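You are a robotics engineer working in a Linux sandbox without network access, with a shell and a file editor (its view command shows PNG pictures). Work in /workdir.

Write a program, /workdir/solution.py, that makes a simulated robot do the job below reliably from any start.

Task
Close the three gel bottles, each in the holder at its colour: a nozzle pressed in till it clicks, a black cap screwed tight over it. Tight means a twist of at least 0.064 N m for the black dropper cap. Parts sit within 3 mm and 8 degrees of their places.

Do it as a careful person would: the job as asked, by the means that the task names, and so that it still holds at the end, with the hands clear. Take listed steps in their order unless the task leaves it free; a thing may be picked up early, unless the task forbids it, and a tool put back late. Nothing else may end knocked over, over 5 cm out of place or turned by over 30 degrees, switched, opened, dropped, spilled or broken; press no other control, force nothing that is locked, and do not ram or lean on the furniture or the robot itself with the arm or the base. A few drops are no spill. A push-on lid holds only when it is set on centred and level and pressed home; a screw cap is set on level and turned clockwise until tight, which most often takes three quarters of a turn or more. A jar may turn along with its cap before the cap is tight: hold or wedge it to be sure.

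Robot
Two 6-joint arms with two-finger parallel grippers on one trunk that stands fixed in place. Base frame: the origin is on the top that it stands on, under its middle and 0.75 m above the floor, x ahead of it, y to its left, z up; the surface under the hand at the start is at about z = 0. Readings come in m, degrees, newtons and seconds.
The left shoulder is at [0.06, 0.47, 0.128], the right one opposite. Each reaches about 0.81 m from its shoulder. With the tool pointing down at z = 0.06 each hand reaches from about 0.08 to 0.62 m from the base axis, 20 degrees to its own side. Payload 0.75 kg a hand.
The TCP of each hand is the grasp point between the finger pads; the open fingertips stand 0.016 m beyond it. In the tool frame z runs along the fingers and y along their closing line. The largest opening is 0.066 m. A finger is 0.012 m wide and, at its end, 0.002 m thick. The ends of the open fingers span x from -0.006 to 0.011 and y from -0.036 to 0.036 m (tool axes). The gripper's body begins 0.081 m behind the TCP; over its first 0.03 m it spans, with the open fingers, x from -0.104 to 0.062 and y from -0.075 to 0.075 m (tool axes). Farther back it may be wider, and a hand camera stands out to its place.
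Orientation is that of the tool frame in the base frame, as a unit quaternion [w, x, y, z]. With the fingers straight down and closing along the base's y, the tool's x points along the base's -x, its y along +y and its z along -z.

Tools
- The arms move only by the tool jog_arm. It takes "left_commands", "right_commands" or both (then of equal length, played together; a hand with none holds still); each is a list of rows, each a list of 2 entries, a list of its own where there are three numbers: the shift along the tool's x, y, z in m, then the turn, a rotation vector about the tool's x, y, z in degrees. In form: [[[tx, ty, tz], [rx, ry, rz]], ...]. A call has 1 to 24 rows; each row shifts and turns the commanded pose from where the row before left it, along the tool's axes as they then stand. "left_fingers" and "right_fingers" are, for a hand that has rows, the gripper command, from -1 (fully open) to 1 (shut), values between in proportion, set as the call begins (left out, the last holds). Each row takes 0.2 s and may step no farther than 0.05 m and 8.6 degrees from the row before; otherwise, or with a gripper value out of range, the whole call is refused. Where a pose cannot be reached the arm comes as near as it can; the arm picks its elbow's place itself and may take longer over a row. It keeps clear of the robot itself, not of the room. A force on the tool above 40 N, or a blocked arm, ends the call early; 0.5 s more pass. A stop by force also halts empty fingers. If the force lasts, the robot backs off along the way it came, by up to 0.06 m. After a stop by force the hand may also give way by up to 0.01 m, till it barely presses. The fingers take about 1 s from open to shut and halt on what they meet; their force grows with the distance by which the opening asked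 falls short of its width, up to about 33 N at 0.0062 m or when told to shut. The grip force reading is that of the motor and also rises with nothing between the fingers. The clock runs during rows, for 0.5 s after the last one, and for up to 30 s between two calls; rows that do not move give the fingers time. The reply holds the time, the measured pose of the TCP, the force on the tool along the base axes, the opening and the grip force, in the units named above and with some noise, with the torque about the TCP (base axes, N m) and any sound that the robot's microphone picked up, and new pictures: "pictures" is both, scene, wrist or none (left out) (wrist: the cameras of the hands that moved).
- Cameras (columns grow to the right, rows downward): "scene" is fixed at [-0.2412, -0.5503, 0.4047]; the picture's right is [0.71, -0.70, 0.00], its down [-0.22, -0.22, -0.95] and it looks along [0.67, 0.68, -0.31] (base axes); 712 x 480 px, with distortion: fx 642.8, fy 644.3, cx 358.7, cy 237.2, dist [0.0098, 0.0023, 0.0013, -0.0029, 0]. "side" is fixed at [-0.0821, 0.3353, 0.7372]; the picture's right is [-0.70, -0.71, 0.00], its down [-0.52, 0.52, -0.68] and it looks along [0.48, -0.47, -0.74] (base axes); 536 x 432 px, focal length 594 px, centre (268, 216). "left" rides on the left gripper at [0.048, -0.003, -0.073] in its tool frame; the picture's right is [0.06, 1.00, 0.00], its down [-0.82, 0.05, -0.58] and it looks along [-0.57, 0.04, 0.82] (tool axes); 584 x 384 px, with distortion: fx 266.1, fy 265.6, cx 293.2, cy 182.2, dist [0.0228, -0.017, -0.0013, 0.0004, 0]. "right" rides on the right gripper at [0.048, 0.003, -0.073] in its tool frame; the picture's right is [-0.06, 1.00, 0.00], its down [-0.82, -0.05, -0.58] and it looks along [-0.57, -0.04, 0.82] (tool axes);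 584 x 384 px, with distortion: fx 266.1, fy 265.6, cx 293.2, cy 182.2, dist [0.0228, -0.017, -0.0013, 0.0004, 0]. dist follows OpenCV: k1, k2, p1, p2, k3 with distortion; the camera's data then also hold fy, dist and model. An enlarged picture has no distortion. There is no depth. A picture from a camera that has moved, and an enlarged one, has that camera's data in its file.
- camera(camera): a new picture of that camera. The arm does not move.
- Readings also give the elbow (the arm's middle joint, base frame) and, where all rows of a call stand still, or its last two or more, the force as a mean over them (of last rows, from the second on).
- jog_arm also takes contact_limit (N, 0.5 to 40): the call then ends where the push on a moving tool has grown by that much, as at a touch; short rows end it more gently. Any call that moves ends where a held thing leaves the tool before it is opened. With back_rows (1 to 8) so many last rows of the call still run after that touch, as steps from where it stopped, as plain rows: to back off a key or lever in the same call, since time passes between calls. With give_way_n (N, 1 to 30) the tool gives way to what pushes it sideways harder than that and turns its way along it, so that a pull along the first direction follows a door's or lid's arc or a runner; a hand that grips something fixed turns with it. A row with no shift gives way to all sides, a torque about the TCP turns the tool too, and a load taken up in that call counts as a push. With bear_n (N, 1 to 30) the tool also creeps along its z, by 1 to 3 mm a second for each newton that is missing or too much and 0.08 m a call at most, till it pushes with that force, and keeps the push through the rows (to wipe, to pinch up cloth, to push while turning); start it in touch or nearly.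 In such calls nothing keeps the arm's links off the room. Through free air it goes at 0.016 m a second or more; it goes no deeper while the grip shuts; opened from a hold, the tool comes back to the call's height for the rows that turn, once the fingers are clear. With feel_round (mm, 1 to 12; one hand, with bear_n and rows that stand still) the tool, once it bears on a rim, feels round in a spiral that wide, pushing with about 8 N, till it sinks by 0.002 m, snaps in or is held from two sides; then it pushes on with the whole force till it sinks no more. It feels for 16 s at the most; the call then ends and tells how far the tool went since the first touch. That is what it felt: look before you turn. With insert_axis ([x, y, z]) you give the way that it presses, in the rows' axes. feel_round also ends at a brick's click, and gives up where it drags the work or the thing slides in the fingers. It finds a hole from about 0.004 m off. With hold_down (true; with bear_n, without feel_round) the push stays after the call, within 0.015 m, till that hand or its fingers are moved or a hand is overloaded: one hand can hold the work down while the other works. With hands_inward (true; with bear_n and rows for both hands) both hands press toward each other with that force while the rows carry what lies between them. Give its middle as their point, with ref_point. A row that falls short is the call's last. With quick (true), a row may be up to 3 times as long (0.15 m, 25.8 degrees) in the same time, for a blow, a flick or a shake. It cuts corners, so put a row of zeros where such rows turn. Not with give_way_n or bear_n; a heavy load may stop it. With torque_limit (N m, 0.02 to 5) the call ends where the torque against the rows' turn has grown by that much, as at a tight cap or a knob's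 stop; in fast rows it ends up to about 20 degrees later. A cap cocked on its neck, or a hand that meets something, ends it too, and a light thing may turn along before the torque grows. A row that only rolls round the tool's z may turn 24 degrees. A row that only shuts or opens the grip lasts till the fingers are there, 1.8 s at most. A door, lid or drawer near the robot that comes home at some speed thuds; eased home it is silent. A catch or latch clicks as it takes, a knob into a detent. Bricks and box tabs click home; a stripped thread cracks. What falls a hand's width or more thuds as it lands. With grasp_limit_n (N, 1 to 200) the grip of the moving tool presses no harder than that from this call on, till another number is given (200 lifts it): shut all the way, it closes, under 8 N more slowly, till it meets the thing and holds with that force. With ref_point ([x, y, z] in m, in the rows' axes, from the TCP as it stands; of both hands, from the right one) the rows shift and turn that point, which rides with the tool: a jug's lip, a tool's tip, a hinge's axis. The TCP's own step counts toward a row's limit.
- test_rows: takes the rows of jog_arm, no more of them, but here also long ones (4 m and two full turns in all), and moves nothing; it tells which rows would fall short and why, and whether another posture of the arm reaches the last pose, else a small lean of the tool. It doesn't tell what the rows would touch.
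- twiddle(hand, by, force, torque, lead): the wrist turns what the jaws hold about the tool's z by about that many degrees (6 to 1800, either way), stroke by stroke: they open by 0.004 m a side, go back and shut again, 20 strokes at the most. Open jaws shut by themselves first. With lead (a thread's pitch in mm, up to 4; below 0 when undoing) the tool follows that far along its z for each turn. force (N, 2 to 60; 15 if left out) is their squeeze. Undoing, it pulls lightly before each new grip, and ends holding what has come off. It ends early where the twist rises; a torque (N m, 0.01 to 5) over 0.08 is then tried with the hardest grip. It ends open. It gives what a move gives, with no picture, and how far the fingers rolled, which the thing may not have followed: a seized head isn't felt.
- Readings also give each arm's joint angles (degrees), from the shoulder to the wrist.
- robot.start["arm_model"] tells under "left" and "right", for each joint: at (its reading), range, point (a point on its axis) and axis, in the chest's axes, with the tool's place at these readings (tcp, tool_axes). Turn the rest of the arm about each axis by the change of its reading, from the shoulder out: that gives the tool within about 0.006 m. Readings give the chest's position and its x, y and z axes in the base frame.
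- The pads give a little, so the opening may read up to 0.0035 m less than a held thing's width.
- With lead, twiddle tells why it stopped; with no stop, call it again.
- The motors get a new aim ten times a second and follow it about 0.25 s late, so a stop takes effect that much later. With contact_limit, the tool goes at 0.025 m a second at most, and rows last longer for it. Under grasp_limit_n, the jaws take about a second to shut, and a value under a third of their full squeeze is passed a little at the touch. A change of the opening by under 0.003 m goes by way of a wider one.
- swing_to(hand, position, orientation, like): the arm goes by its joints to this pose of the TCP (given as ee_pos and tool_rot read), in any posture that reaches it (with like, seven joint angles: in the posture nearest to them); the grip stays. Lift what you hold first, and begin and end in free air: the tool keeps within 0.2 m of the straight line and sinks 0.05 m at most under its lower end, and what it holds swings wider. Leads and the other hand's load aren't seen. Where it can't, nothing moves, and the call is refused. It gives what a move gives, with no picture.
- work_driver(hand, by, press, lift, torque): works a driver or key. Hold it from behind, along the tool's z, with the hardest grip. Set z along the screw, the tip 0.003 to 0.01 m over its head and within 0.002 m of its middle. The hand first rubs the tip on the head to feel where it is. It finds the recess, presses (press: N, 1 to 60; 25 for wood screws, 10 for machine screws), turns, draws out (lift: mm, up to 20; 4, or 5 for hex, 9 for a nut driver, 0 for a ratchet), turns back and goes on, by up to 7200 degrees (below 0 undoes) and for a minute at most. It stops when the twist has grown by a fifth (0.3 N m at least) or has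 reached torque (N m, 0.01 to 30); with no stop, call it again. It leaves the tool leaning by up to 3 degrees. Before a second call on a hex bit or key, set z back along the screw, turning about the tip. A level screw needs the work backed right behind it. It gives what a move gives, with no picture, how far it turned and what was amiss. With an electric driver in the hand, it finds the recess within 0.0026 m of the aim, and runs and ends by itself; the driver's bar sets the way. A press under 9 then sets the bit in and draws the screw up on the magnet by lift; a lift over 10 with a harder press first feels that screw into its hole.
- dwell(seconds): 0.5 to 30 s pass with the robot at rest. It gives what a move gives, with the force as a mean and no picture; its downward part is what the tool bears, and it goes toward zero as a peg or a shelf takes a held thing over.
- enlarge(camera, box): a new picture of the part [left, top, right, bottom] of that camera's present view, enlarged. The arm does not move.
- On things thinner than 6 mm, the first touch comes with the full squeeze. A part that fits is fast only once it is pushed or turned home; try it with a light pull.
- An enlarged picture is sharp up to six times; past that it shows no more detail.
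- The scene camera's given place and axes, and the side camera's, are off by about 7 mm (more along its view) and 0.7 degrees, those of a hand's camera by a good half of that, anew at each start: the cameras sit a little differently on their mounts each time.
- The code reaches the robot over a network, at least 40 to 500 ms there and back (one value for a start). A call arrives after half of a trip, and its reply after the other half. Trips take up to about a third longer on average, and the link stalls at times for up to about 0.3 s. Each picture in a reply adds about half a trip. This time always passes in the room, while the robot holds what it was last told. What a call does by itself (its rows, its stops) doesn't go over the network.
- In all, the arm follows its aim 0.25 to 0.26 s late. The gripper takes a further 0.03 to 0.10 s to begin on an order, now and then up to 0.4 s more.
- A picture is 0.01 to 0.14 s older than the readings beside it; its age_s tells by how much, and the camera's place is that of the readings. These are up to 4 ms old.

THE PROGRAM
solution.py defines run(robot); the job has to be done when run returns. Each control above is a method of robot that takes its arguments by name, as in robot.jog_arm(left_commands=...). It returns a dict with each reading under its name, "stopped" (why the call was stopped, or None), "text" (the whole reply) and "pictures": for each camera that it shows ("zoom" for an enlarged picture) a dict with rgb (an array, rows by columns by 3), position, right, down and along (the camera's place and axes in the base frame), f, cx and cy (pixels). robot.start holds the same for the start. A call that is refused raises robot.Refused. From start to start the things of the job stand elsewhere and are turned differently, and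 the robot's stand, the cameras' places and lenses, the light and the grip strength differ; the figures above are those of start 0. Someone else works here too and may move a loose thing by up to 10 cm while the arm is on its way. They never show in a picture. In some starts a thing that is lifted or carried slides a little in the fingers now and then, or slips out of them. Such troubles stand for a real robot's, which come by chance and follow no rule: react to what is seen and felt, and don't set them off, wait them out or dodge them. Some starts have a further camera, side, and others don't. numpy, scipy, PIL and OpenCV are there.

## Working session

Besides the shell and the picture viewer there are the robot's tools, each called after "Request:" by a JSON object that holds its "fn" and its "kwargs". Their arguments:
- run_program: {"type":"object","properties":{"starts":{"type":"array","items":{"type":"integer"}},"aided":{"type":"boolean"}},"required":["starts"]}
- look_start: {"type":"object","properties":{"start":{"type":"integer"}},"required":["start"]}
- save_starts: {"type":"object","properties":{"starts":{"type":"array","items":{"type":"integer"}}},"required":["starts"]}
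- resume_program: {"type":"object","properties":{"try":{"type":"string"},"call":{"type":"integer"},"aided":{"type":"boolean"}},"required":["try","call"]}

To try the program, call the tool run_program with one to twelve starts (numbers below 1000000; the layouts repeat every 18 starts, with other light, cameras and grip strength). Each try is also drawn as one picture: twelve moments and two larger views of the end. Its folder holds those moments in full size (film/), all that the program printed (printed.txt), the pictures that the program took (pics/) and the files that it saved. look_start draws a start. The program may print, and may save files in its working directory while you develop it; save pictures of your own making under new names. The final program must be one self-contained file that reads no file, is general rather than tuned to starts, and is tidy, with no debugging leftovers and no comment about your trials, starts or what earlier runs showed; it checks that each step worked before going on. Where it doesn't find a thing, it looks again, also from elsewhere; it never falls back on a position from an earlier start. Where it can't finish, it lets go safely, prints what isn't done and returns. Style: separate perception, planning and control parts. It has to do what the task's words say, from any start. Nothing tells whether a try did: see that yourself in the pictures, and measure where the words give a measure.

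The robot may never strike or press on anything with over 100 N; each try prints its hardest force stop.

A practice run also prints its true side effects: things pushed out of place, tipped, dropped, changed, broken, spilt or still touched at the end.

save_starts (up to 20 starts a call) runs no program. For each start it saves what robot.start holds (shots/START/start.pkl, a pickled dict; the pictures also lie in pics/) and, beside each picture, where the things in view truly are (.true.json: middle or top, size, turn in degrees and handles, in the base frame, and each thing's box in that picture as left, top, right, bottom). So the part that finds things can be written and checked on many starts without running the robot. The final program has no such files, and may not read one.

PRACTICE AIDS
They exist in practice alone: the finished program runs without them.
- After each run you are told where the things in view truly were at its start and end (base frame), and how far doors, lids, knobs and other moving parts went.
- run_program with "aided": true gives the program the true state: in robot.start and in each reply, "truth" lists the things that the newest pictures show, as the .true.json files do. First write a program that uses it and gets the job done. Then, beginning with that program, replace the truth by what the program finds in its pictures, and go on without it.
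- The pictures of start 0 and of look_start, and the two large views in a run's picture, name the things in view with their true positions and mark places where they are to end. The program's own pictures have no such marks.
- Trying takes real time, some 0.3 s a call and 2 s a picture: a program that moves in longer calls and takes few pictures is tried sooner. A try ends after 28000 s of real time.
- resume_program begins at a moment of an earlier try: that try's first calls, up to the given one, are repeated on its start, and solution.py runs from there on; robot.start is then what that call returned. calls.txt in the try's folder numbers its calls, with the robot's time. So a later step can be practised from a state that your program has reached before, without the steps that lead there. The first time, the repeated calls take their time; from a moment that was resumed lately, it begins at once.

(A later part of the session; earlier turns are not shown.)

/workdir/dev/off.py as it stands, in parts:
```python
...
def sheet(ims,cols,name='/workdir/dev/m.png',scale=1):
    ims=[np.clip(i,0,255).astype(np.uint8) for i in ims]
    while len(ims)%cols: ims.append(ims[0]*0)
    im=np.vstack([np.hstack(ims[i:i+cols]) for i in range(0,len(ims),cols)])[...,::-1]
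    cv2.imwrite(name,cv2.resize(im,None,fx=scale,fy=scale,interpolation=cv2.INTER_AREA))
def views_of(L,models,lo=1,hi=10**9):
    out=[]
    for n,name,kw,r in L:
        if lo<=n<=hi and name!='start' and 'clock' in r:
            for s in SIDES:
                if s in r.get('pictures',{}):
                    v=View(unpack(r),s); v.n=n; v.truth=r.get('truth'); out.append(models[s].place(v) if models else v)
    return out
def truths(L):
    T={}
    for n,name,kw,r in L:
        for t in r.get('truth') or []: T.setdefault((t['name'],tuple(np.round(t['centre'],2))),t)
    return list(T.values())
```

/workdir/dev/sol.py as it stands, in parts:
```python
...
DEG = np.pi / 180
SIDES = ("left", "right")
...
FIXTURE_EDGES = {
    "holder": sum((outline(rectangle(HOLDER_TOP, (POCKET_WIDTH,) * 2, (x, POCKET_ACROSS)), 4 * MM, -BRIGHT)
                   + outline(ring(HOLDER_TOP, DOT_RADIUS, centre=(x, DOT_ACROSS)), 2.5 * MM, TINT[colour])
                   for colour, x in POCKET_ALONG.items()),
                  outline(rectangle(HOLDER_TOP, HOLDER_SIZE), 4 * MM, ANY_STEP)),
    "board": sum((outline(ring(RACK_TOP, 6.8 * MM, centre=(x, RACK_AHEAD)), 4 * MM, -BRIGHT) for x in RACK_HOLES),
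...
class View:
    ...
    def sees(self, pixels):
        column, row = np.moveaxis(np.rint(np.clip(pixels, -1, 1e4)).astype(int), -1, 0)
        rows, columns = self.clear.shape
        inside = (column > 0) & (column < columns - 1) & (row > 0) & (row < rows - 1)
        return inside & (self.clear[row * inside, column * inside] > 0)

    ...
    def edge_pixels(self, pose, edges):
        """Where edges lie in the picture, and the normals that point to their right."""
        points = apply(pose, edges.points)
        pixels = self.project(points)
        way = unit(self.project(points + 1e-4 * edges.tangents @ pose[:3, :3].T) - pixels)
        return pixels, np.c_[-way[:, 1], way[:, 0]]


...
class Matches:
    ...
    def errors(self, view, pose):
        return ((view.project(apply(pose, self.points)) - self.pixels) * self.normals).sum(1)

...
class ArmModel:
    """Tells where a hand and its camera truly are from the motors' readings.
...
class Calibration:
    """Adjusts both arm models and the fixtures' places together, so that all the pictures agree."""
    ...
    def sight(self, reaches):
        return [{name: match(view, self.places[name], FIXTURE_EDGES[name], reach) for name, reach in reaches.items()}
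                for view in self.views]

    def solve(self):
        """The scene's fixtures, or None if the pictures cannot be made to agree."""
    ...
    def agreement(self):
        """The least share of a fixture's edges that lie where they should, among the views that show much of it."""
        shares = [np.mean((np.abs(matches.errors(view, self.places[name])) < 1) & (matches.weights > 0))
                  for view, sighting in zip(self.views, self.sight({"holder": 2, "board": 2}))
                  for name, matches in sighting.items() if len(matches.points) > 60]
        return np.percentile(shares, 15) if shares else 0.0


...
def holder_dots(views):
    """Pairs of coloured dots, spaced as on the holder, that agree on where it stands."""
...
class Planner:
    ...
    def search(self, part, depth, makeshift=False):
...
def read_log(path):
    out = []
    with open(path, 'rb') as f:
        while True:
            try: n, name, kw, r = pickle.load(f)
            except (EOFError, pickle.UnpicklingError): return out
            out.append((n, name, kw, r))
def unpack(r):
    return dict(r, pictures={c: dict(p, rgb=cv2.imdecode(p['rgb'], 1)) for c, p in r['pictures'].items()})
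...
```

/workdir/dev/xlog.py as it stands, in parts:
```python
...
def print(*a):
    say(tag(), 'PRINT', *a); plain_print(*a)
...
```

View /workdir/runs/021_start906/film.png

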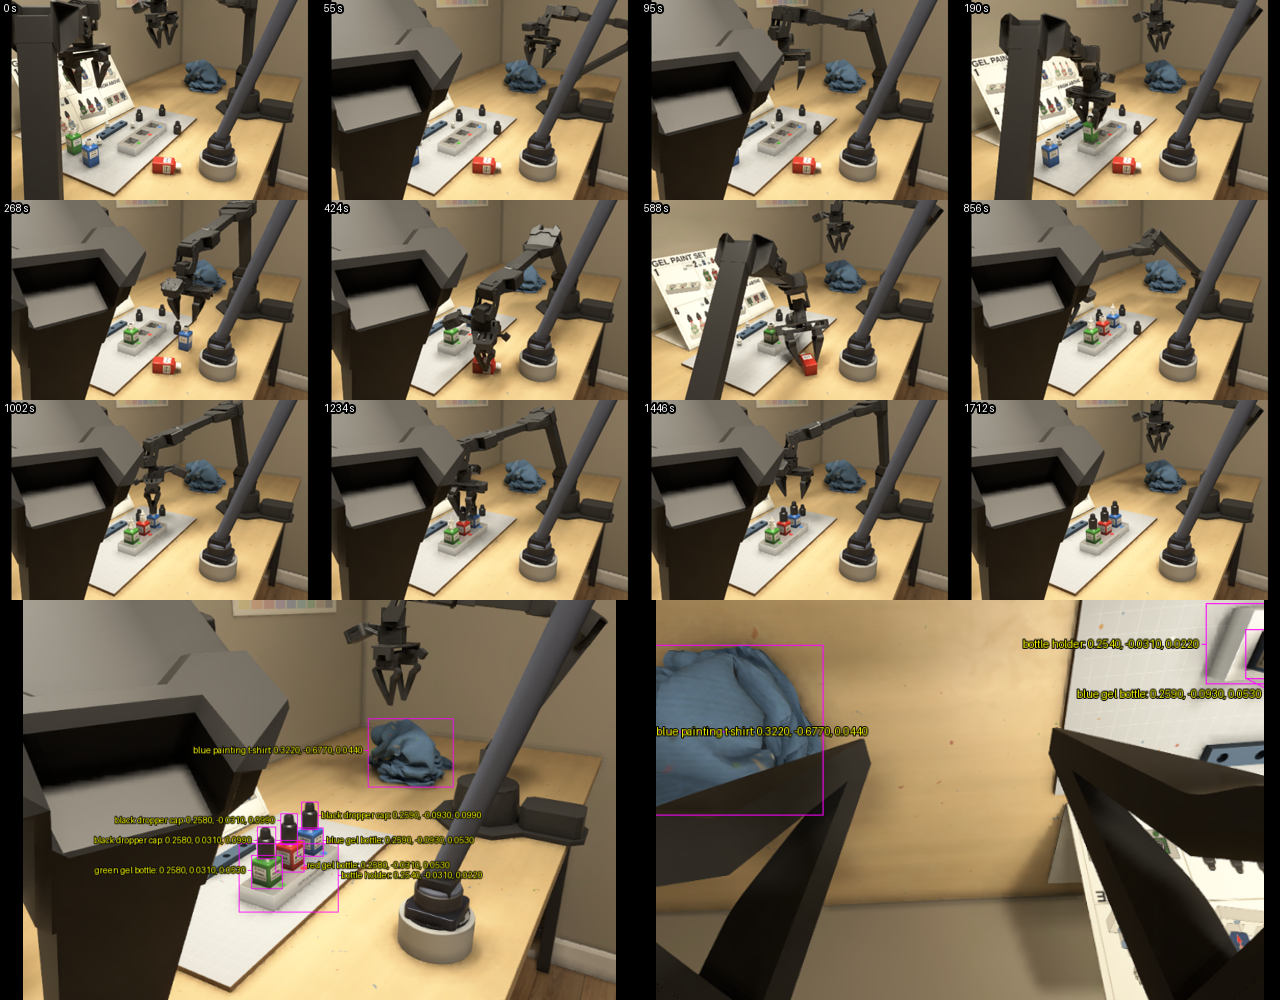

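```bash
cd /workdir; cp solution.py dev/solution_021.py; for r in runs/021*; do echo "== ${r:14} snaps $(grep -c '!!.*snap' $r/log.txt) cpu $(tail -1 $r/log.txt | awk '{print $NF}')"; grep -E 'stroke True|!!' $r/log.txt | grep -v snap | cut -c13-130; done; ls runs/021_start906/film
```

```text
== 1081 snaps 3 cpu 117
  !! left stopped in row 21 (left hand): the held thing left the tool; the commanded pose is now the measured one None
  stroke True 226 of 325 med 0.036 5 2 4 5 1 3 7 6 10 13 13 17 tilt 1.1
  stroke True 234 of 325 med 0.03 2 5 3 0 2 3 6 9 14 14 17 14 tilt 1.8
  stroke True 236 of 325 med 0.027 0 0 1 -0 6 2 5 9 9 13 11 17 tilt 2.0
== 1082 snaps 3 cpu 161
  !! left stopped in row 8 (left hand): the held thing left the tool; the commanded pose is now the measured one None
  !! left stopped in row 8 (left hand): the held thing left the tool; the commanded pose is now the measured one None
  stroke True 31 of 110 med 0.039 2 7 10 12 5 16 16 tilt 1.6
  stroke True 252 of 325 med 0.04 5 3 2 5 4 8 10 14 14 14 15 19 tilt 0.7
  stroke True 251 of 325 med 0.043 7 2 6 3 9 7 4 11 9 15 14 17 tilt 1.4
== 1083 snaps 3 cpu 157
  stroke True 116 of 225 med 0.012 3 2 2 -1 -0 3 4 4 11 8 11 15 tilt 0.4
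  stroke True 243 of 325 med 0.031 6 6 3 3 1 8 9 5 7 8 12 15 tilt 0.7
  stroke True 241 of 325 med 0.022 5 1 4 -1 2 0 1 2 11 8 11 11 tilt 1.1
== 1087 snaps 3 cpu 180
  stroke True 251 of 325 med 0.049 5 4 8 9 1 2 11 4 11 15 17 33 tilt 0.9
  stroke True 244 of 325 med 0.042 4 0 6 -2 8 9 5 12 17 16 10 28 tilt 0.5
  stroke True 229 of 330 med 0.052 6 5 7 7 7 6 10 11 15 18 15 21 tilt 1.0
== 1090 snaps 3 cpu 114
  stroke True 123 of 230 med 0.03 5 2 3 6 3 5 7 8 10 13 10 18 tilt 1.2
  stroke True 228 of 325 med 0.03 5 -1 4 3 4 2 3 5 8 9 12 13 tilt 0.6
  stroke True 247 of 325 med 0.031 2 0 5 4 5 7 11 6 13 11 18 22 tilt 2.0
== 734 snaps 3 cpu 122
  stroke True 233 of 325 med 0.037 4 -0 7 -0 4 6 0 5 4 5 11 13 tilt 1.3
  stroke True 228 of 325 med 0.031 3 2 7 4 4 8 1 8 9 10 17 15 tilt 0.7
  stroke True 248 of 325 med 0.03 1 1 3 1 -1 5 5 7 10 10 12 32 tilt 0.2
== 906 snaps 3 cpu 141
  !! right stopped in row 8 (right hand): the held thing left the tool; the commanded pose is now the measured one Non
  !! left stopped in row 8 (left hand): the held thing left the tool; the commanded pose is now the measured one None
  stroke True 241 of 320 med 0.04 -1 3 4 4 7 -0 10 7 13 15 11 15 tilt 0.4
  stroke True 247 of 325 med 0.03 3 3 7 10 7 7 11 5 12 15 14 36 tilt 0.8
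  stroke True 243 of 325 med 0.04 3 4 1 -0 4 3 9 8 11 13 9 17 tilt 0.4
== 908 snaps 3 cpu 170
  stroke True 234 of 325 med 0.025 4 5 7 -1 6 6 5 11 12 9 12 11 tilt 0.7
  stroke True 239 of 325 med 0.03 3 3 2 -1 -1 6 8 10 11 14 12 19 tilt 2.2
  stroke True 247 of 325 med 0.029 3 7 -1 5 3 10 8 8 14 18 15 19 tilt 1.1
== 909 snaps 3 cpu 141
  !! left stopped in row 8 (left hand): the held thing left the tool; the commanded pose is now the measured one None
  stroke True 264 of 325 med 0.029 -1 0 2 -0 5 5 3 9 11 11 12 22 tilt 0.8
  stroke True 239 of 325 med 0.033 8 3 2 4 2 7 7 14 8 16 12 15 tilt 0.9
  stroke True 238 of 325 med 0.031 1 5 0 4 2 4 5 7 6 9 14 16 tilt 1.7
== 912 snaps 3 cpu 122
  stroke True 247 of 325 med 0.021 -3 1 4 1 7 2 11 10 14 14 9 30 tilt 0.7
  stroke True 228 of 320 med 0.031 5 5 4 2 9 -0 3 10 5 10 13 13 tilt 2.6
  stroke True 257 of 325 med 0.03 2 1 2 7 1 5 13 6 16 13 14 16 tilt 0.7
== 913 snaps 3 cpu 170
  stroke True 232 of 325 med 0.05 7 3 2 7 7 5 6 15 13 15 21 17 tilt 1.1
  stroke True 240 of 325 med 0.039 3 5 8 1 5 1 4 9 3 9 10 21 tilt 0.3
  stroke True 255 of 330 med 0.04 1 5 3 5 7 9 17 14 14 13 13 29 tilt 0.6
== 916 snaps 3 cpu 156
  stroke True 255 of 325 med 0.051 0 7 3 7 8 13 6 14 13 13 13 20 tilt 0.8
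  stroke True 251 of 325 med 0.05 6 5 1 5 8 7 11 12 11 17 14 35 tilt 1.5
  stroke True 246 of 325 med 0.044 6 3 2 5 6 8 10 11 15 14 11 22 tilt 2.4
00_0s.png
01_55s.png
02_95s.png
03_190s.png
04_268s.png
05_424s.png
06_588s.png
07_856s.png
08_1002s.png
09_1234s.png
10_1446s.png
11_1712s.png
```

```bash
cd /workdir; cat > dev/margins.py <<'E'
import re,glob,sys,numpy as np
np.set_printoptions(precision=2,suppress=True,linewidth=170)
S={}
def add(k,v,where): S.setdefault(k,[]).append((v,where))
for f in sorted(sum((glob.glob(f'/workdir/runs/{a}*/log.txt') for a in sys.argv[1:]),[])):
    kind='';low=0;r=f.split('start')[1][:-8]
    for l in open(f):
        w=r+':'+l.split()[0]
        if 'PICK' in l: kind=re.search('bottle|nozzle|cap',l)[0]; low=0
        if m:=re.search(r'in_hand \[.*?\] (\S+)',l): add('in_hand '+kind,float(m[1]),w)
        if m:=re.search(r'confirm .*?(bottle|nozzle|cap) 1 \[.*?\] (\S+)',l): add('confirm '+m[1],float(m[2]),w)
        if m:=re.search(r'holder True \[.*?\] (\S+)',l): add('holder',float(m[1]),w)
        if m:=re.search(r'stack True \[(.*?)\]',l): add('-stackshift',-np.hypot(*np.array(m[1].split(),float)[:2]),w)
        if m:=re.search(r'cap seen \[.*?\] (\S+) vs seat \[(.*?)\]',l): add('capseen',float(m[1]),w); z=float(m[2].split()[2])
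        if m:=re.search(r'calibration True (\S+)',l): add('calib',float(m[1]),w)
        if m:=re.search(r'closer .* (bottle|nozzle|cap) .* sc (\S+)',l): add('closer '+m[1],float(m[2]),w)
        if m:=re.search(r'TRUE (\w+).*rel\(tool\) \[(.*?)\]',l):
            e=np.array(m[2].split(),float); add('-true xy '+m[1],-np.hypot(*e[:2]),w); add('-true z '+m[1],-abs(e[2]),w)
        if m:=re.search(r' F \[(.*?)\]',l): add('-force',-np.linalg.norm(np.array(m[1].split(','),float)),w)
        if ' lower ' in l: low+=1
        if 'DONE' in l:
            add('-trials '+kind,-low,w)
            if kind=='cap': add('-cap final z',-z,w)
for k,v in sorted(S.items()):
    v.sort(); print(f'{k:18s} n={len(v):3d} med {np.median([x for x,_ in v]):.2f} worst',' '.join(f'{x:.2f}@{w}' for x,w in v[:5]))
E
python3 dev/margins.py 021
```

```text
-cap final z       n= 36 med -1.00 worst -2.60@909:484 -1.90@916:404 -1.70@916:559 -1.60@909:681 -1.60@916:764
-force             n=1289 med -6.99 worst -21.53@734:248 -21.01@916:180 -20.81@906:298 -19.15@1082:341 -19.01@906:369
-stackshift        n= 72 med -1.12 worst -4.03@909:496 -4.02@916:416 -3.30@906:707 -3.04@913:624 -3.01@912:450
-trials bottle     n= 36 med -1.00 worst -3.00@908:177 -2.00@906:275 -1.00@1081:100 -1.00@1081:165 -1.00@1081:71
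-trials cap        n= 36 med -1.00 worst -5.00@909:681 -3.00@913:556 -2.00@908:672 -1.00@1081:416 -1.00@1081:581
-trials nozzle     n= 36 med -1.00 worst -1.00@1081:198 -1.00@1081:224 -1.00@1081:253 -1.00@1082:278 -1.00@1082:315
-true xy bottle    n= 36 med -0.85 worst -1.81@1082:80 -1.80@913:54 -1.43@909:54 -1.39@1087:109 -1.34@912:57
-true xy cap       n= 36 med -0.71 worst -1.61@1081:635 -1.58@906:385 -1.55@909:333 -1.51@1090:399 -1.42@909:719
-true xy nozzle    n= 36 med -0.87 worst -2.31@1082:294 -2.15@1090:179 -1.84@906:356 -1.70@1087:194 -1.36@912:174
-true z bottle     n= 36 med -0.75 worst -2.30@1090:114 -1.80@909:84 -1.70@912:57 -1.60@912:143 -1.40@1090:54
-true z cap        n= 36 med -1.10 worst -2.20@912:450 -2.20@916:625 -2.10@909:333 -2.00@906:707 -1.80@909:496
-true z nozzle     n= 36 med -0.75 worst -3.70@1090:209 -3.10@1082:332 -2.50@908:194 -2.00@909:285 -1.90@1090:179
calib              n= 12 med 0.85 worst 0.76@734:43 0.81@1083:43 0.81@916:43 0.82@913:43 0.85@1082:43
capseen            n=114 med 0.64 worst 0.44@912:527 0.47@734:349 0.49@1082:857 0.49@912:482 0.50@1082:801
closer bottle      n= 12 med 0.82 worst 0.67@908:108 0.74@909:109 0.80@1081:106 0.80@1082:133 0.81@1082:105
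closer cap         n=  7 med 0.82 worst 0.67@1090:544 0.78@916:565 0.79@1081:587 0.82@913:562 0.84@916:592
closer nozzle      n=  6 med 0.79 worst 0.77@908:242 0.78@908:270 0.79@1083:233 0.79@1083:258 0.80@1087:272
confirm bottle     n= 53 med 0.88 worst 0.69@1083:103 0.73@1090:72 0.74@1081:135 0.76@734:112 0.76@908:131
confirm cap        n= 51 med 0.92 worst 0.59@1083:640 0.76@1090:547 0.77@913:566 0.81@1081:591 0.85@906:696
confirm nozzle     n= 43 med 0.85 worst 0.76@908:245 0.77@1083:261 0.78@1083:280 0.79@1082:317 0.80@1083:236
holder             n= 55 med 0.88 worst 0.74@1081:146 0.77@1083:115 0.78@1082:65 0.78@734:144 0.78@734:43
in_hand bottle     n= 95 med 0.83 worst 0.58@734:120 0.68@1081:146 0.68@1090:79 0.69@1083:115 0.69@734:144
in_hand cap        n=102 med 0.89 worst 0.59@916:602 0.77@1087:336 0.82@1081:635 0.82@913:244 0.82@913:573
in_hand nozzle     n= 86 med 0.83 worst 0.61@1087:260 0.67@1087:284 0.70@908:257 0.71@1083:268 0.72@1081:177
```

```bash
cd /workdir; awk '$1>=486 && $1<=570' runs/021_start909/log.txt | cut -c1-150; awk '$1>=385 && $1<=440' runs/021_start913/log.txt | cut -c1-150
```

```text
 487   1118   confirm cap 1 [-0.8  0.7  0.   0.   0.  -0. ] 0.93
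 491   1127   trim [-1.1 -1.  -1.7] -> [ 0.3  0.5 -0.1] calls 2
 492   1128   shut  op 24.0 F [-0.5, -0.7, 0.5] 
 494   1132   in_hand [ 0.1  0.5 -0.4 -0.1  1.6  0. ] 0.88 foot [ 0.5 -0.  23.2] op 24.0
 496   1138   in_hand [ 0.2  0.2 -0.1  0.1 -0.4  0.1] 0.88 foot [ 0.6 -0.1 22.8] op 24.0
 496   1138   stack True [-1.6 -3.7  0.   0.   0.   0. ]
 496   1138   TRUE cap part [2.9 2.1 1.8] seat [2.3 2.1 0. ] rel(tool) [-0.2 -0.6 -1.8]
 506   1160   trim [ 1.6 -1.2 -0.8] -> [-0.7  1.2  0.5] calls 8
 507   1161   lower 8.0 foot [-0.6  1.2 14.6] lean 0.3 op 24.0 F [-2.8, -8.9, 3.1] 
 508   1163   press 3.5 foot [-0.5  1.9 14.2] lean 0.4 op 24.0 F [1.1, 5.0, 13.8] 
 512   1170   trim [-0.9  2.6  0.6] -> [ 0.2 -0.4 -0.3] calls 3
 513   1172   lower 7.2 foot [-0.3 -1.3 14.7] lean 1.0 op 24.0 F [-2.9, -9.4, 1.1] 
 514   1173   press 3.5 foot [-0.5 -1.3 14.8] lean 0.9 op 24.0 F [-1.4, -2.8, 5.7] 
 517   1178   trim [ 0.  -3.1 -1.5] -> [ 0.2 -0.  -1. ] calls 2
 518   1180   lower 6.5 foot [ 0.3  2.1 14.3] lean 0.3 op 24.0 F [-1.7, -7.0, 0.2] 
 519   1182   press 3.5 foot [ 0.3  1.9 14.2] lean 0.5 op 24.0 F [0.4, 2.3, 8.6] 
 528   1199   trim [ 0.3 -1.9  0.9] -> [0.  0.1 3.9] calls 8
 529   1201   lower 11.4 foot [-1.7 -0.1 14.6] lean 0.9 op 24.0 F [-0.5, -4.8, 1.2] 
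 530   1202   press 3.5 foot [-1.6 -0.3 14.4] lean 0.8 op 24.0 F [0.0, 0.3, 7.2] 
 539   1220   trim [-1.1 -0.3  3.6] -> [-0.6 -0.1 -2.4] calls 8
 540   1221   lower 5.1 foot [ 0.8 -0.5 10.6] lean 1.0 op 24.0 F [-1.7, -5.9, -1.0] 
 541   1223   press 3.5 foot [-0.3 -0.8  6.1] lean 1.5 op 24.0 F [-0.8, -5.3, 4.5] 
 542   1225   press 3.5 foot [-0.2 -0.6  6. ] lean 1.5 op 24.0 F [0.1, -0.8, 10.0] 
 543   1226   press 3 foot [-0.2 -0.7  6. ] lean 1.5 op 24.0 F [-0.2, -0.8, 10.4] 
 556   1248   press 3 foot [-0.1 -0.3  5.1] lean 1.3 op 24.0 F [-0.9, -4.7, 7.6] 
 560   1255   stroke False 160 of 165 med 0.03 7 1 4 0 5 3 2 8 5 7 5 -1 tilt 0.4
 560   1255   end foot [-0.1 -0.   4.7] lean 1.2 op 24.0 F [0.7, 3.5, 11.1] 
 567   1272   cap seen [ 0.2  0.2  0.3  0.6 -0.1  0. ] 0.53 vs seat [0.1 0.2 5. ]
 569   1275   trim [ 0.7 -1.  -1.2] -> [-0.3  0.1 -1.1] calls 2
 570   1277   shut foot [ 0.1 -0.   4.8] lean 0.0 op 24.1 F [2.1, 6.5, 1.5] 
 385    810   cap seen [ 1.7 -0.8  1.2 -0.1 -0.   0. ] 0.71 vs seat [ 0.3 -1.8  0.4]
 389    816 DONE [2, 2, 3]
 389    816 PICK cap [ 200. -207.   26.] lean 0 sc 0.98 right slant 0 h 12 op 38 cost 0.6 last
 392    827   confirm cap 1 [ 0.9  0.8 -0.   0.   0.   0. ] 0.91
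 395    833   trim [0.2 0.2 1. ] -> [0.2 0.7 0.8] calls 1
 396    834   shut  op 24.6 F [-1.0, -2.7, 0.1] 
 398    838   in_hand [-0.7 -0.5 -0.4  0.4 -0.2 -0. ] 0.89 foot [-0.1 -0.2 24. ] op 24.4
 400    845   in_hand [-1.5 -0.8  0.9  0.3 -1.3  0.1] 0.86 foot [-1.6 -0.6 24.5] op 24.3
 400    845   stack True [-0.3 -2.1  0.   0.   0.   0. ]
 400    845   TRUE cap part [-3.5 -0.2  0.3] seat [-3.1 -1.1  0. ] rel(tool) [-0.8  0.7 -0.3]
 405    855   trim [ 0.3 -0.7  0.3] -> [0.3 0.1 0.5] calls 3
 406    857   lower 8.0 foot [ 0.6  0.1 14.5] lean 0.7 op 24.1 F [-0.6, -1.8, 1.8] 
 407    858   press 3.5 foot [ 0.7 -0.6 13.6] lean 0.9 op 24.1 F [1.6, 3.0, 6.1] 
 408    860   press 3.5 foot [ 0.8 -0.6 13.4] lean 0.8 op 24.1 F [-0.4, -1.7, 6.6] 
 410    863   trim [ 0.3  0.3 -1.3] -> [ 0.1  0.3 -0.5] calls 1
 411    864   lower 7.1 foot [ 0.2 -0.2 14.2] lean 0.9 op 24.1 F [-0.7, -2.4, 1.2] 
 412    866   press 3.5 foot [ 0.6  0.5 13.5] lean 0.8 op 24.1 F [-0.4, -1.3, 6.6] 
 413    868   press 3.5 foot [ 0.4 -0.2 13.3] lean 0.8 op 24.1 F [-1.4, -5.3, 6.0] 
 422    885   trim [-0.8 -1.4  1. ] -> [-0.4 -1.4  0.7] calls 8
 423    886   lower 8.2 foot [ 0.6  0.7 13. ] lean 0.5 op 24.0 F [-1.6, -6.5, 0.0] 
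 424    888   press 3.5 foot [ 0.5 -0.4  9.5] lean 1.0 op 24.0 F [0.3, 0.5, 2.9] 
 425    889   press 3.5 foot [ 0.3 -1.8  6.7] lean 1.5 op 24.0 F [0.3, -0.1, 2.4] 
 426    891   press 3.5 foot [ 0.3 -2.6  5.6] lean 1.7 op 24.0 F [-0.1, 0.2, 5.1] 
 427    893   press 3.5 foot [ 0.3 -2.5  5.5] lean 1.7 op 24.0 F [0.6, 6.6, 10.3] 
 428    894   press 3 foot [ 0.2 -2.6  5.5] lean 1.7 op 24.0 F [0.3, 5.3, 9.3] 
```

```bash
cd /workdir; cat > dev/t.py <<'E'
from off import *
L=read_log('/workdir/runs/017_start731/log.pkl')
s=unpack(L[0][3]); print(list(s['pictures']))
V=views_of(L,None)
R=[v for v in V if v.side=='right']; Lf=[v for v in V if v.side=='left']
print(len(R),[ (round(float(v.image.mean())),round(float((v.image.min(2)>250).mean()),2)) for v in R[:12]])
ims=[s['pictures']['right']['rgb'],s['pictures']['left']['rgb']]+[R[k].image for k in (0,2,3,4,6,8)]+[Lf[3].image]
sheet(ims,3,scale=.8)
E
OMP_NUM_THREADS=1 python3 dev/t.py
```

```text
['scene', 'right', 'left', 'side']
28 [(191, 0.39), (191, 0.38), (194, 0.51), (179, 0.36), (194, 0.57), (188, 0.35), (198, 0.45), (195, 0.41), (194, 0.51), (180, 0.29), (185, 0.16), (183, 0.29)]
```

View /workdir/dev/m.png

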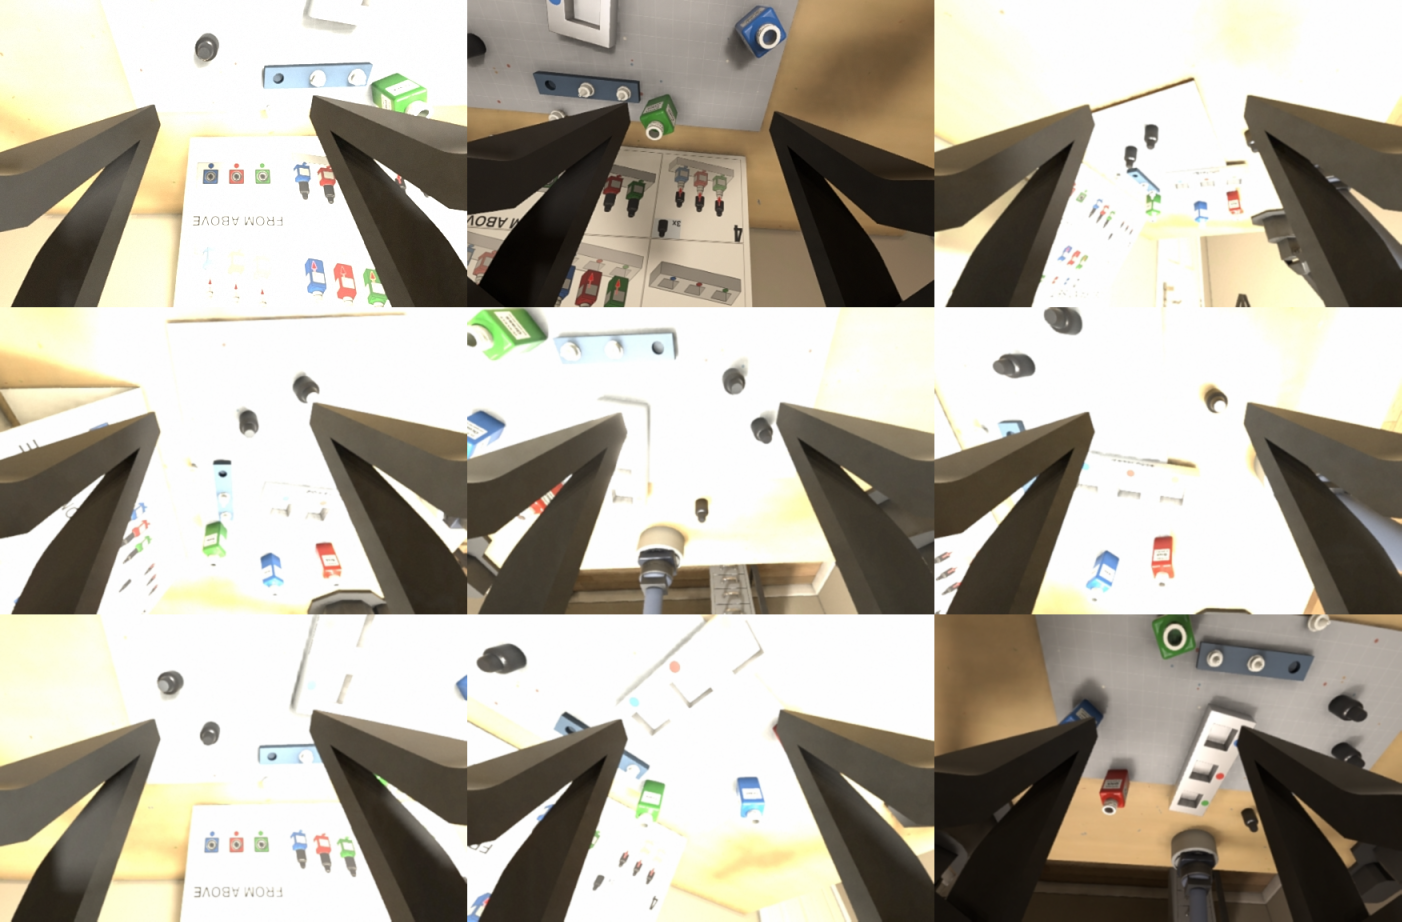

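```bash
cd /workdir; cat > dev/t.py <<'E'
from off import *
L=read_log('/workdir/runs/017_start731/log.pkl')
start=unpack(L[0][3]); models={s:ArmModel(start,s) for s in SIDES}
V=views_of(L,None)[:20]; T=truths([l for l in L if l[0]<=V[-1].n]); print([v.side[0] for v in V])
c=Calibration(models,V); print('dots',[V.index(p.view) for p in holder_dots(V)])
sc=c.solve(); print(sc is None,c.agreement(),[(m.errors/DEG).round(1) for m in models.values()],[m.mount_error*1000 for m in models.values()])
for v,s in zip(V,c.sight({"holder": 2, "board": 2})):
    print(v.side,[(k,len(m.points),round(np.mean((np.abs(m.errors(v,c.places[k]))<1)&(m.weights>0)),2) if len(m.points) else 0) for k,m in s.items()])
ims=[]
for v in [v for v in V if v.side=='right']:
    im=v.image.clip(0,255).astype(np.uint8).copy()
    for k in c.places:
        px,_=v.edge_pixels(c.places[k],FIXTURE_EDGES[k])
        for u in px[v.sees(px)]: cv2.circle(im,(int(u[0]*16),int(u[1]*16)),14,(255,0,255),-1,cv2.LINE_AA,4)
    ims.append(im)
sheet(ims[:9] if len(ims)<10 else ims[1:],3,scale=.9)
E
OMP_NUM_THREADS=1 python3 dev/t.py
```

```text
['l', 'l', 'l', 'l', 'l', 'l', 'l', 'l', 'r', 'r', 'r', 'r', 'r', 'r', 'r', 'r', 'r', 'r', 'l', 'l']
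dots [1, 3, 4, 4, 4, 6, 7, 7, 7, 18, 18, 18, 19, 19, 19]
True 0.11221377235500585 [array([ 0.6,  0.4, -0.6,  0.2,  0.2,  2.6,  0. , -0.2, -0.3]), array([ 0.4,  0.3, -0.3, -0.4, -0.2, -0.5, -0.5,  1.4,  0.5])] [array([ 1.32,  0.73,  0.51,  5.18,  1.68, -0.1 ]), array([ -3.95,  -0.7 ,   5.12,  -4.97, -11.26,  -3.22])]
left [('holder', 280, np.float64(0.88)), ('board', 199, np.float64(0.74))]
left [('holder', 221, np.float64(0.85)), ('board', 187, np.float64(0.74))]
left [('holder', 129, np.float64(0.98)), ('board', 187, np.float64(0.85))]
left [('holder', 251, np.float64(0.98)), ('board', 108, np.float64(0.75))]
left [('holder', 212, np.float64(0.99)), ('board', 104, np.float64(0.84))]
left [('holder', 128, np.float64(0.98)), ('board', 146, np.float64(0.81))]
left [('holder', 173, np.float64(1.0)), ('board', 71, np.float64(0.7))]
left [('holder', 284, np.float64(0.93)), ('board', 103, np.float64(0.71))]
right [('holder', 284, np.float64(0.13)), ('board', 199, np.float64(0.19))]
right [('holder', 284, np.float64(0.24)), ('board', 193, np.float64(0.06))]
right [('holder', 198, np.float64(0.2)), ('board', 186, np.float64(0.1))]
right [('holder', 209, np.float64(0.31)), ('board', 90, np.float64(0.1))]
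right [('holder', 227, np.float64(0.15)), ('board', 100, np.float64(0.08))]
right [('holder', 126, np.float64(0.12)), ('board', 157, np.float64(0.38))]
right [('holder', 147, np.float64(0.18)), ('board', 74, np.float64(0.38))]
right [('holder', 193, np.float64(0.11)), ('board', 108, np.float64(0.16))]
right [('holder', 260, np.float64(0.32)), ('board', 94, np.float64(0.06))]
right [('holder', 278, np.float64(0.12)), ('board', 85, np.float64(0.09))]
left [('holder', 276, np.float64(0.99)), ('board', 120, np.float64(0.82))]
left [('holder', 262, np.float64(0.96)), ('board', 100, np.float64(0.72))]
```

View /workdir/dev/m.png

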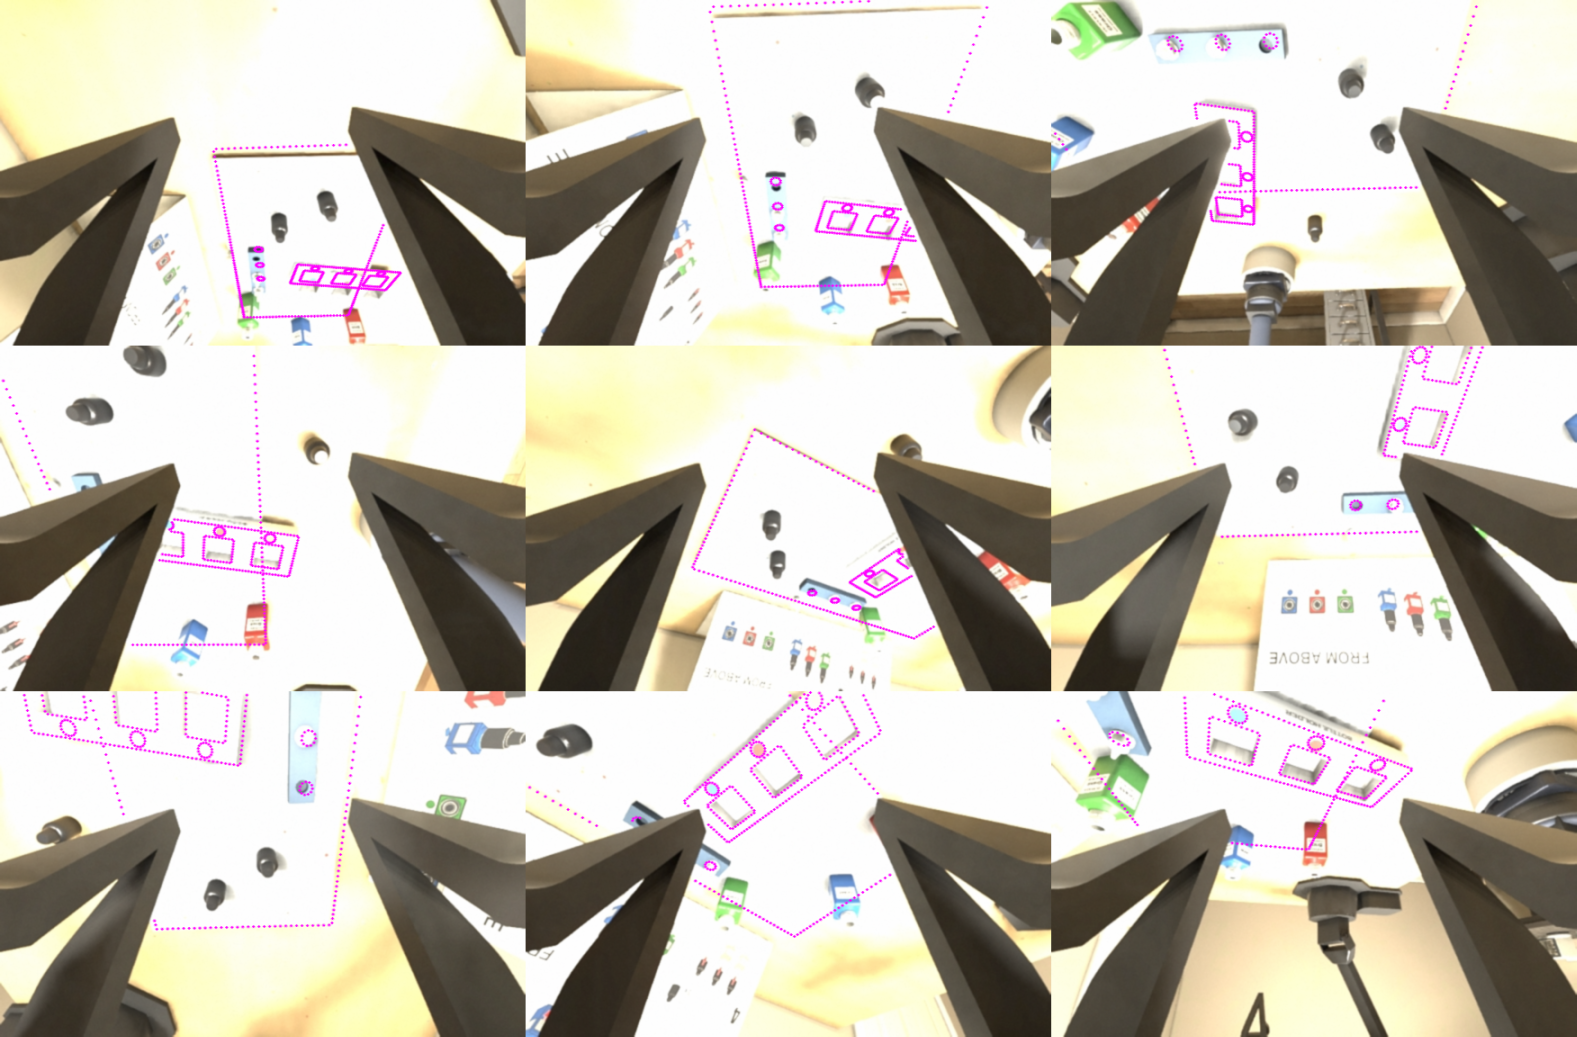

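Request:
{"fn": "save_starts", "kwargs": {"starts": [3000,3001,3002,3003,3004,3005,3006,3007,3008,3009,3010,3011,3012,3013,3014,3015,3016,3017,3018,3019]}}

```text
shots/3000: start.pkl, pics/000_scene.true.json, pics/000_right.true.json, pics/000_left.true.json, pics/000_side.true.json
shots/3001: start.pkl, pics/000_scene.true.json, pics/000_right.true.json, pics/000_left.true.json, pics/000_side.true.json
shots/3002: start.pkl, pics/000_scene.true.json, pics/000_right.true.json, pics/000_left.true.json, pics/000_side.true.json
shots/3003: start.pkl, pics/000_scene.true.json, pics/000_right.true.json, pics/000_left.true.json, pics/000_side.true.json
shots/3004: start.pkl, pics/000_scene.true.json, pics/000_right.true.json, pics/000_left.true.json, pics/000_side.true.json
shots/3005: start.pkl, pics/000_scene.true.json, pics/000_right.true.json, pics/000_left.true.json, pics/000_side.true.json
shots/3006: start.pkl, pics/000_scene.true.json, pics/000_right.true.json, pics/000_left.true.json, pics/000_side.true.json
shots/3007: start.pkl, pics/000_scene.true.json, pics/000_right.true.json, pics/000_left.true.json, pics/000_side.true.json
shots/3008: start.pkl, pics/000_scene.true.json, pics/000_right.true.json, pics/000_left.true.json, pics/000_side.true.json
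shots/3009: start.pkl, pics/000_scene.true.json, pics/000_right.true.json, pics/000_left.true.json, pics/000_side.true.json
shots/3010: start.pkl, pics/000_scene.true.json, pics/000_right.true.json, pics/000_left.true.json, pics/000_side.true.json
shots/3011: start.pkl, pics/000_scene.true.json, pics/000_right.true.json, pics/000_left.true.json, pics/000_side.true.json
shots/3012: start.pkl, pics/000_scene.true.json, pics/000_right.true.json, pics/000_left.true.json, pics/000_side.true.json
shots/3013: start.pkl, pics/000_scene.true.json, pics/000_right.true.json, pics/000_left.true.json, pics/000_side.true.json
shots/3014: start.pkl, pics/000_scene.true.json, pics/000_right.true.json, pics/000_left.true.json, pics/000_side.true.json
shots/3015: start.pkl, pics/000_scene.true.json, pics/000_right.true.json, pics/000_left.true.json, pics/000_side.true.json
shots/3016: start.pkl, pics/000_scene.true.json, pics/000_right.true.json, pics/000_left.true.json, pics/000_side.true.json
shots/3017: start.pkl, pics/000_scene.true.json, pics/000_right.true.json, pics/000_left.true.json, pics/000_side.true.json
shots/3018: start.pkl, pics/000_scene.true.json, pics/000_right.true.json, pics/000_left.true.json, pics/000_side.true.json
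shots/3019: start.pkl, pics/000_scene.true.json, pics/000_right.true.json, pics/000_left.true.json, pics/000_side.true.json
```

```bash
cd /workdir; cat > dev/expo.py <<'E'
import glob,cv2,numpy as np,os
R={}
for f in glob.glob('/workdir/shots/*/pics/000_*.png')+glob.glob('/workdir/runs/*/pics/000_*.png'):
    cam=f.split('_')[-1][:-4]; st=f.split('/')[3].split('start')[-1]
    if (st,cam) in R: continue
    im=cv2.imread(f); R[st,cam]=(np.median(im.max(2)),(im.min(2)>248).mean(),np.percentile(im.max(2),90))
for cam in ('left','right','scene','side'):
    v=sorted((x[0],x[1],s) for (s,c),x in R.items() if c==cam)
    print(cam,len(v),'median pct',np.percentile([x[0] for x in v],[0,5,25,50,75,95,100]),'dark',[(s,int(m)) for m,w,s in v[:3]],'clipped',[(s,round(float(w),2)) for m,w,s in sorted(v,key=lambda x:-x[1])[:6]])
E
python3 dev/expo.py; ls shots/3000 shots/3000/pics; df -h /workdir | tail -1
```

```text
left 129 median pct [117.  133.  144.  156.  168.  190.8 215. ] dark [('0', 117), ('2018', 128), ('1', 129)] clipped [('6', 0.06), ('908', 0.05), ('18', 0.05), ('3005', 0.04), ('24', 0.03), ('4', 0.02)]
right 129 median pct [117. 132. 145. 157. 166. 187. 254.] dark [('2001', 117), ('2009', 117), ('730', 127)] clipped [('731', 0.42), ('121', 0.13), ('14', 0.1), ('2013', 0.08), ('734', 0.06), ('227', 0.06)]
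scene 129 median pct [ 94.  117.8 131.  142.  155.  182.  226. ] dark [('1000', 94), ('2000', 102), ('2005', 112)] clipped [('6', 0.07), ('29', 0.05), ('3', 0.05), ('3018', 0.05), ('25', 0.04), ('24', 0.03)]
side 129 median pct [106.  129.  141.  155.  166.  188.6 217. ] dark [('731', 106), ('2018', 107), ('2', 121)] clipped [('2015', 0.05), ('2009', 0.04), ('367', 0.03), ('10', 0.02), ('1087', 0.02), ('25', 0.02)]
shots/3000:
pics
start.pkl

shots/3000/pics:
000_left.json
000_left.png
000_left.true.json
000_right.json
000_right.png
000_right.true.json
000_scene.json
000_scene.png
000_scene.true.json
000_side.json
000_side.png
000_side.true.json
/dev/vda        252G  5.8G   76G   8% /
```

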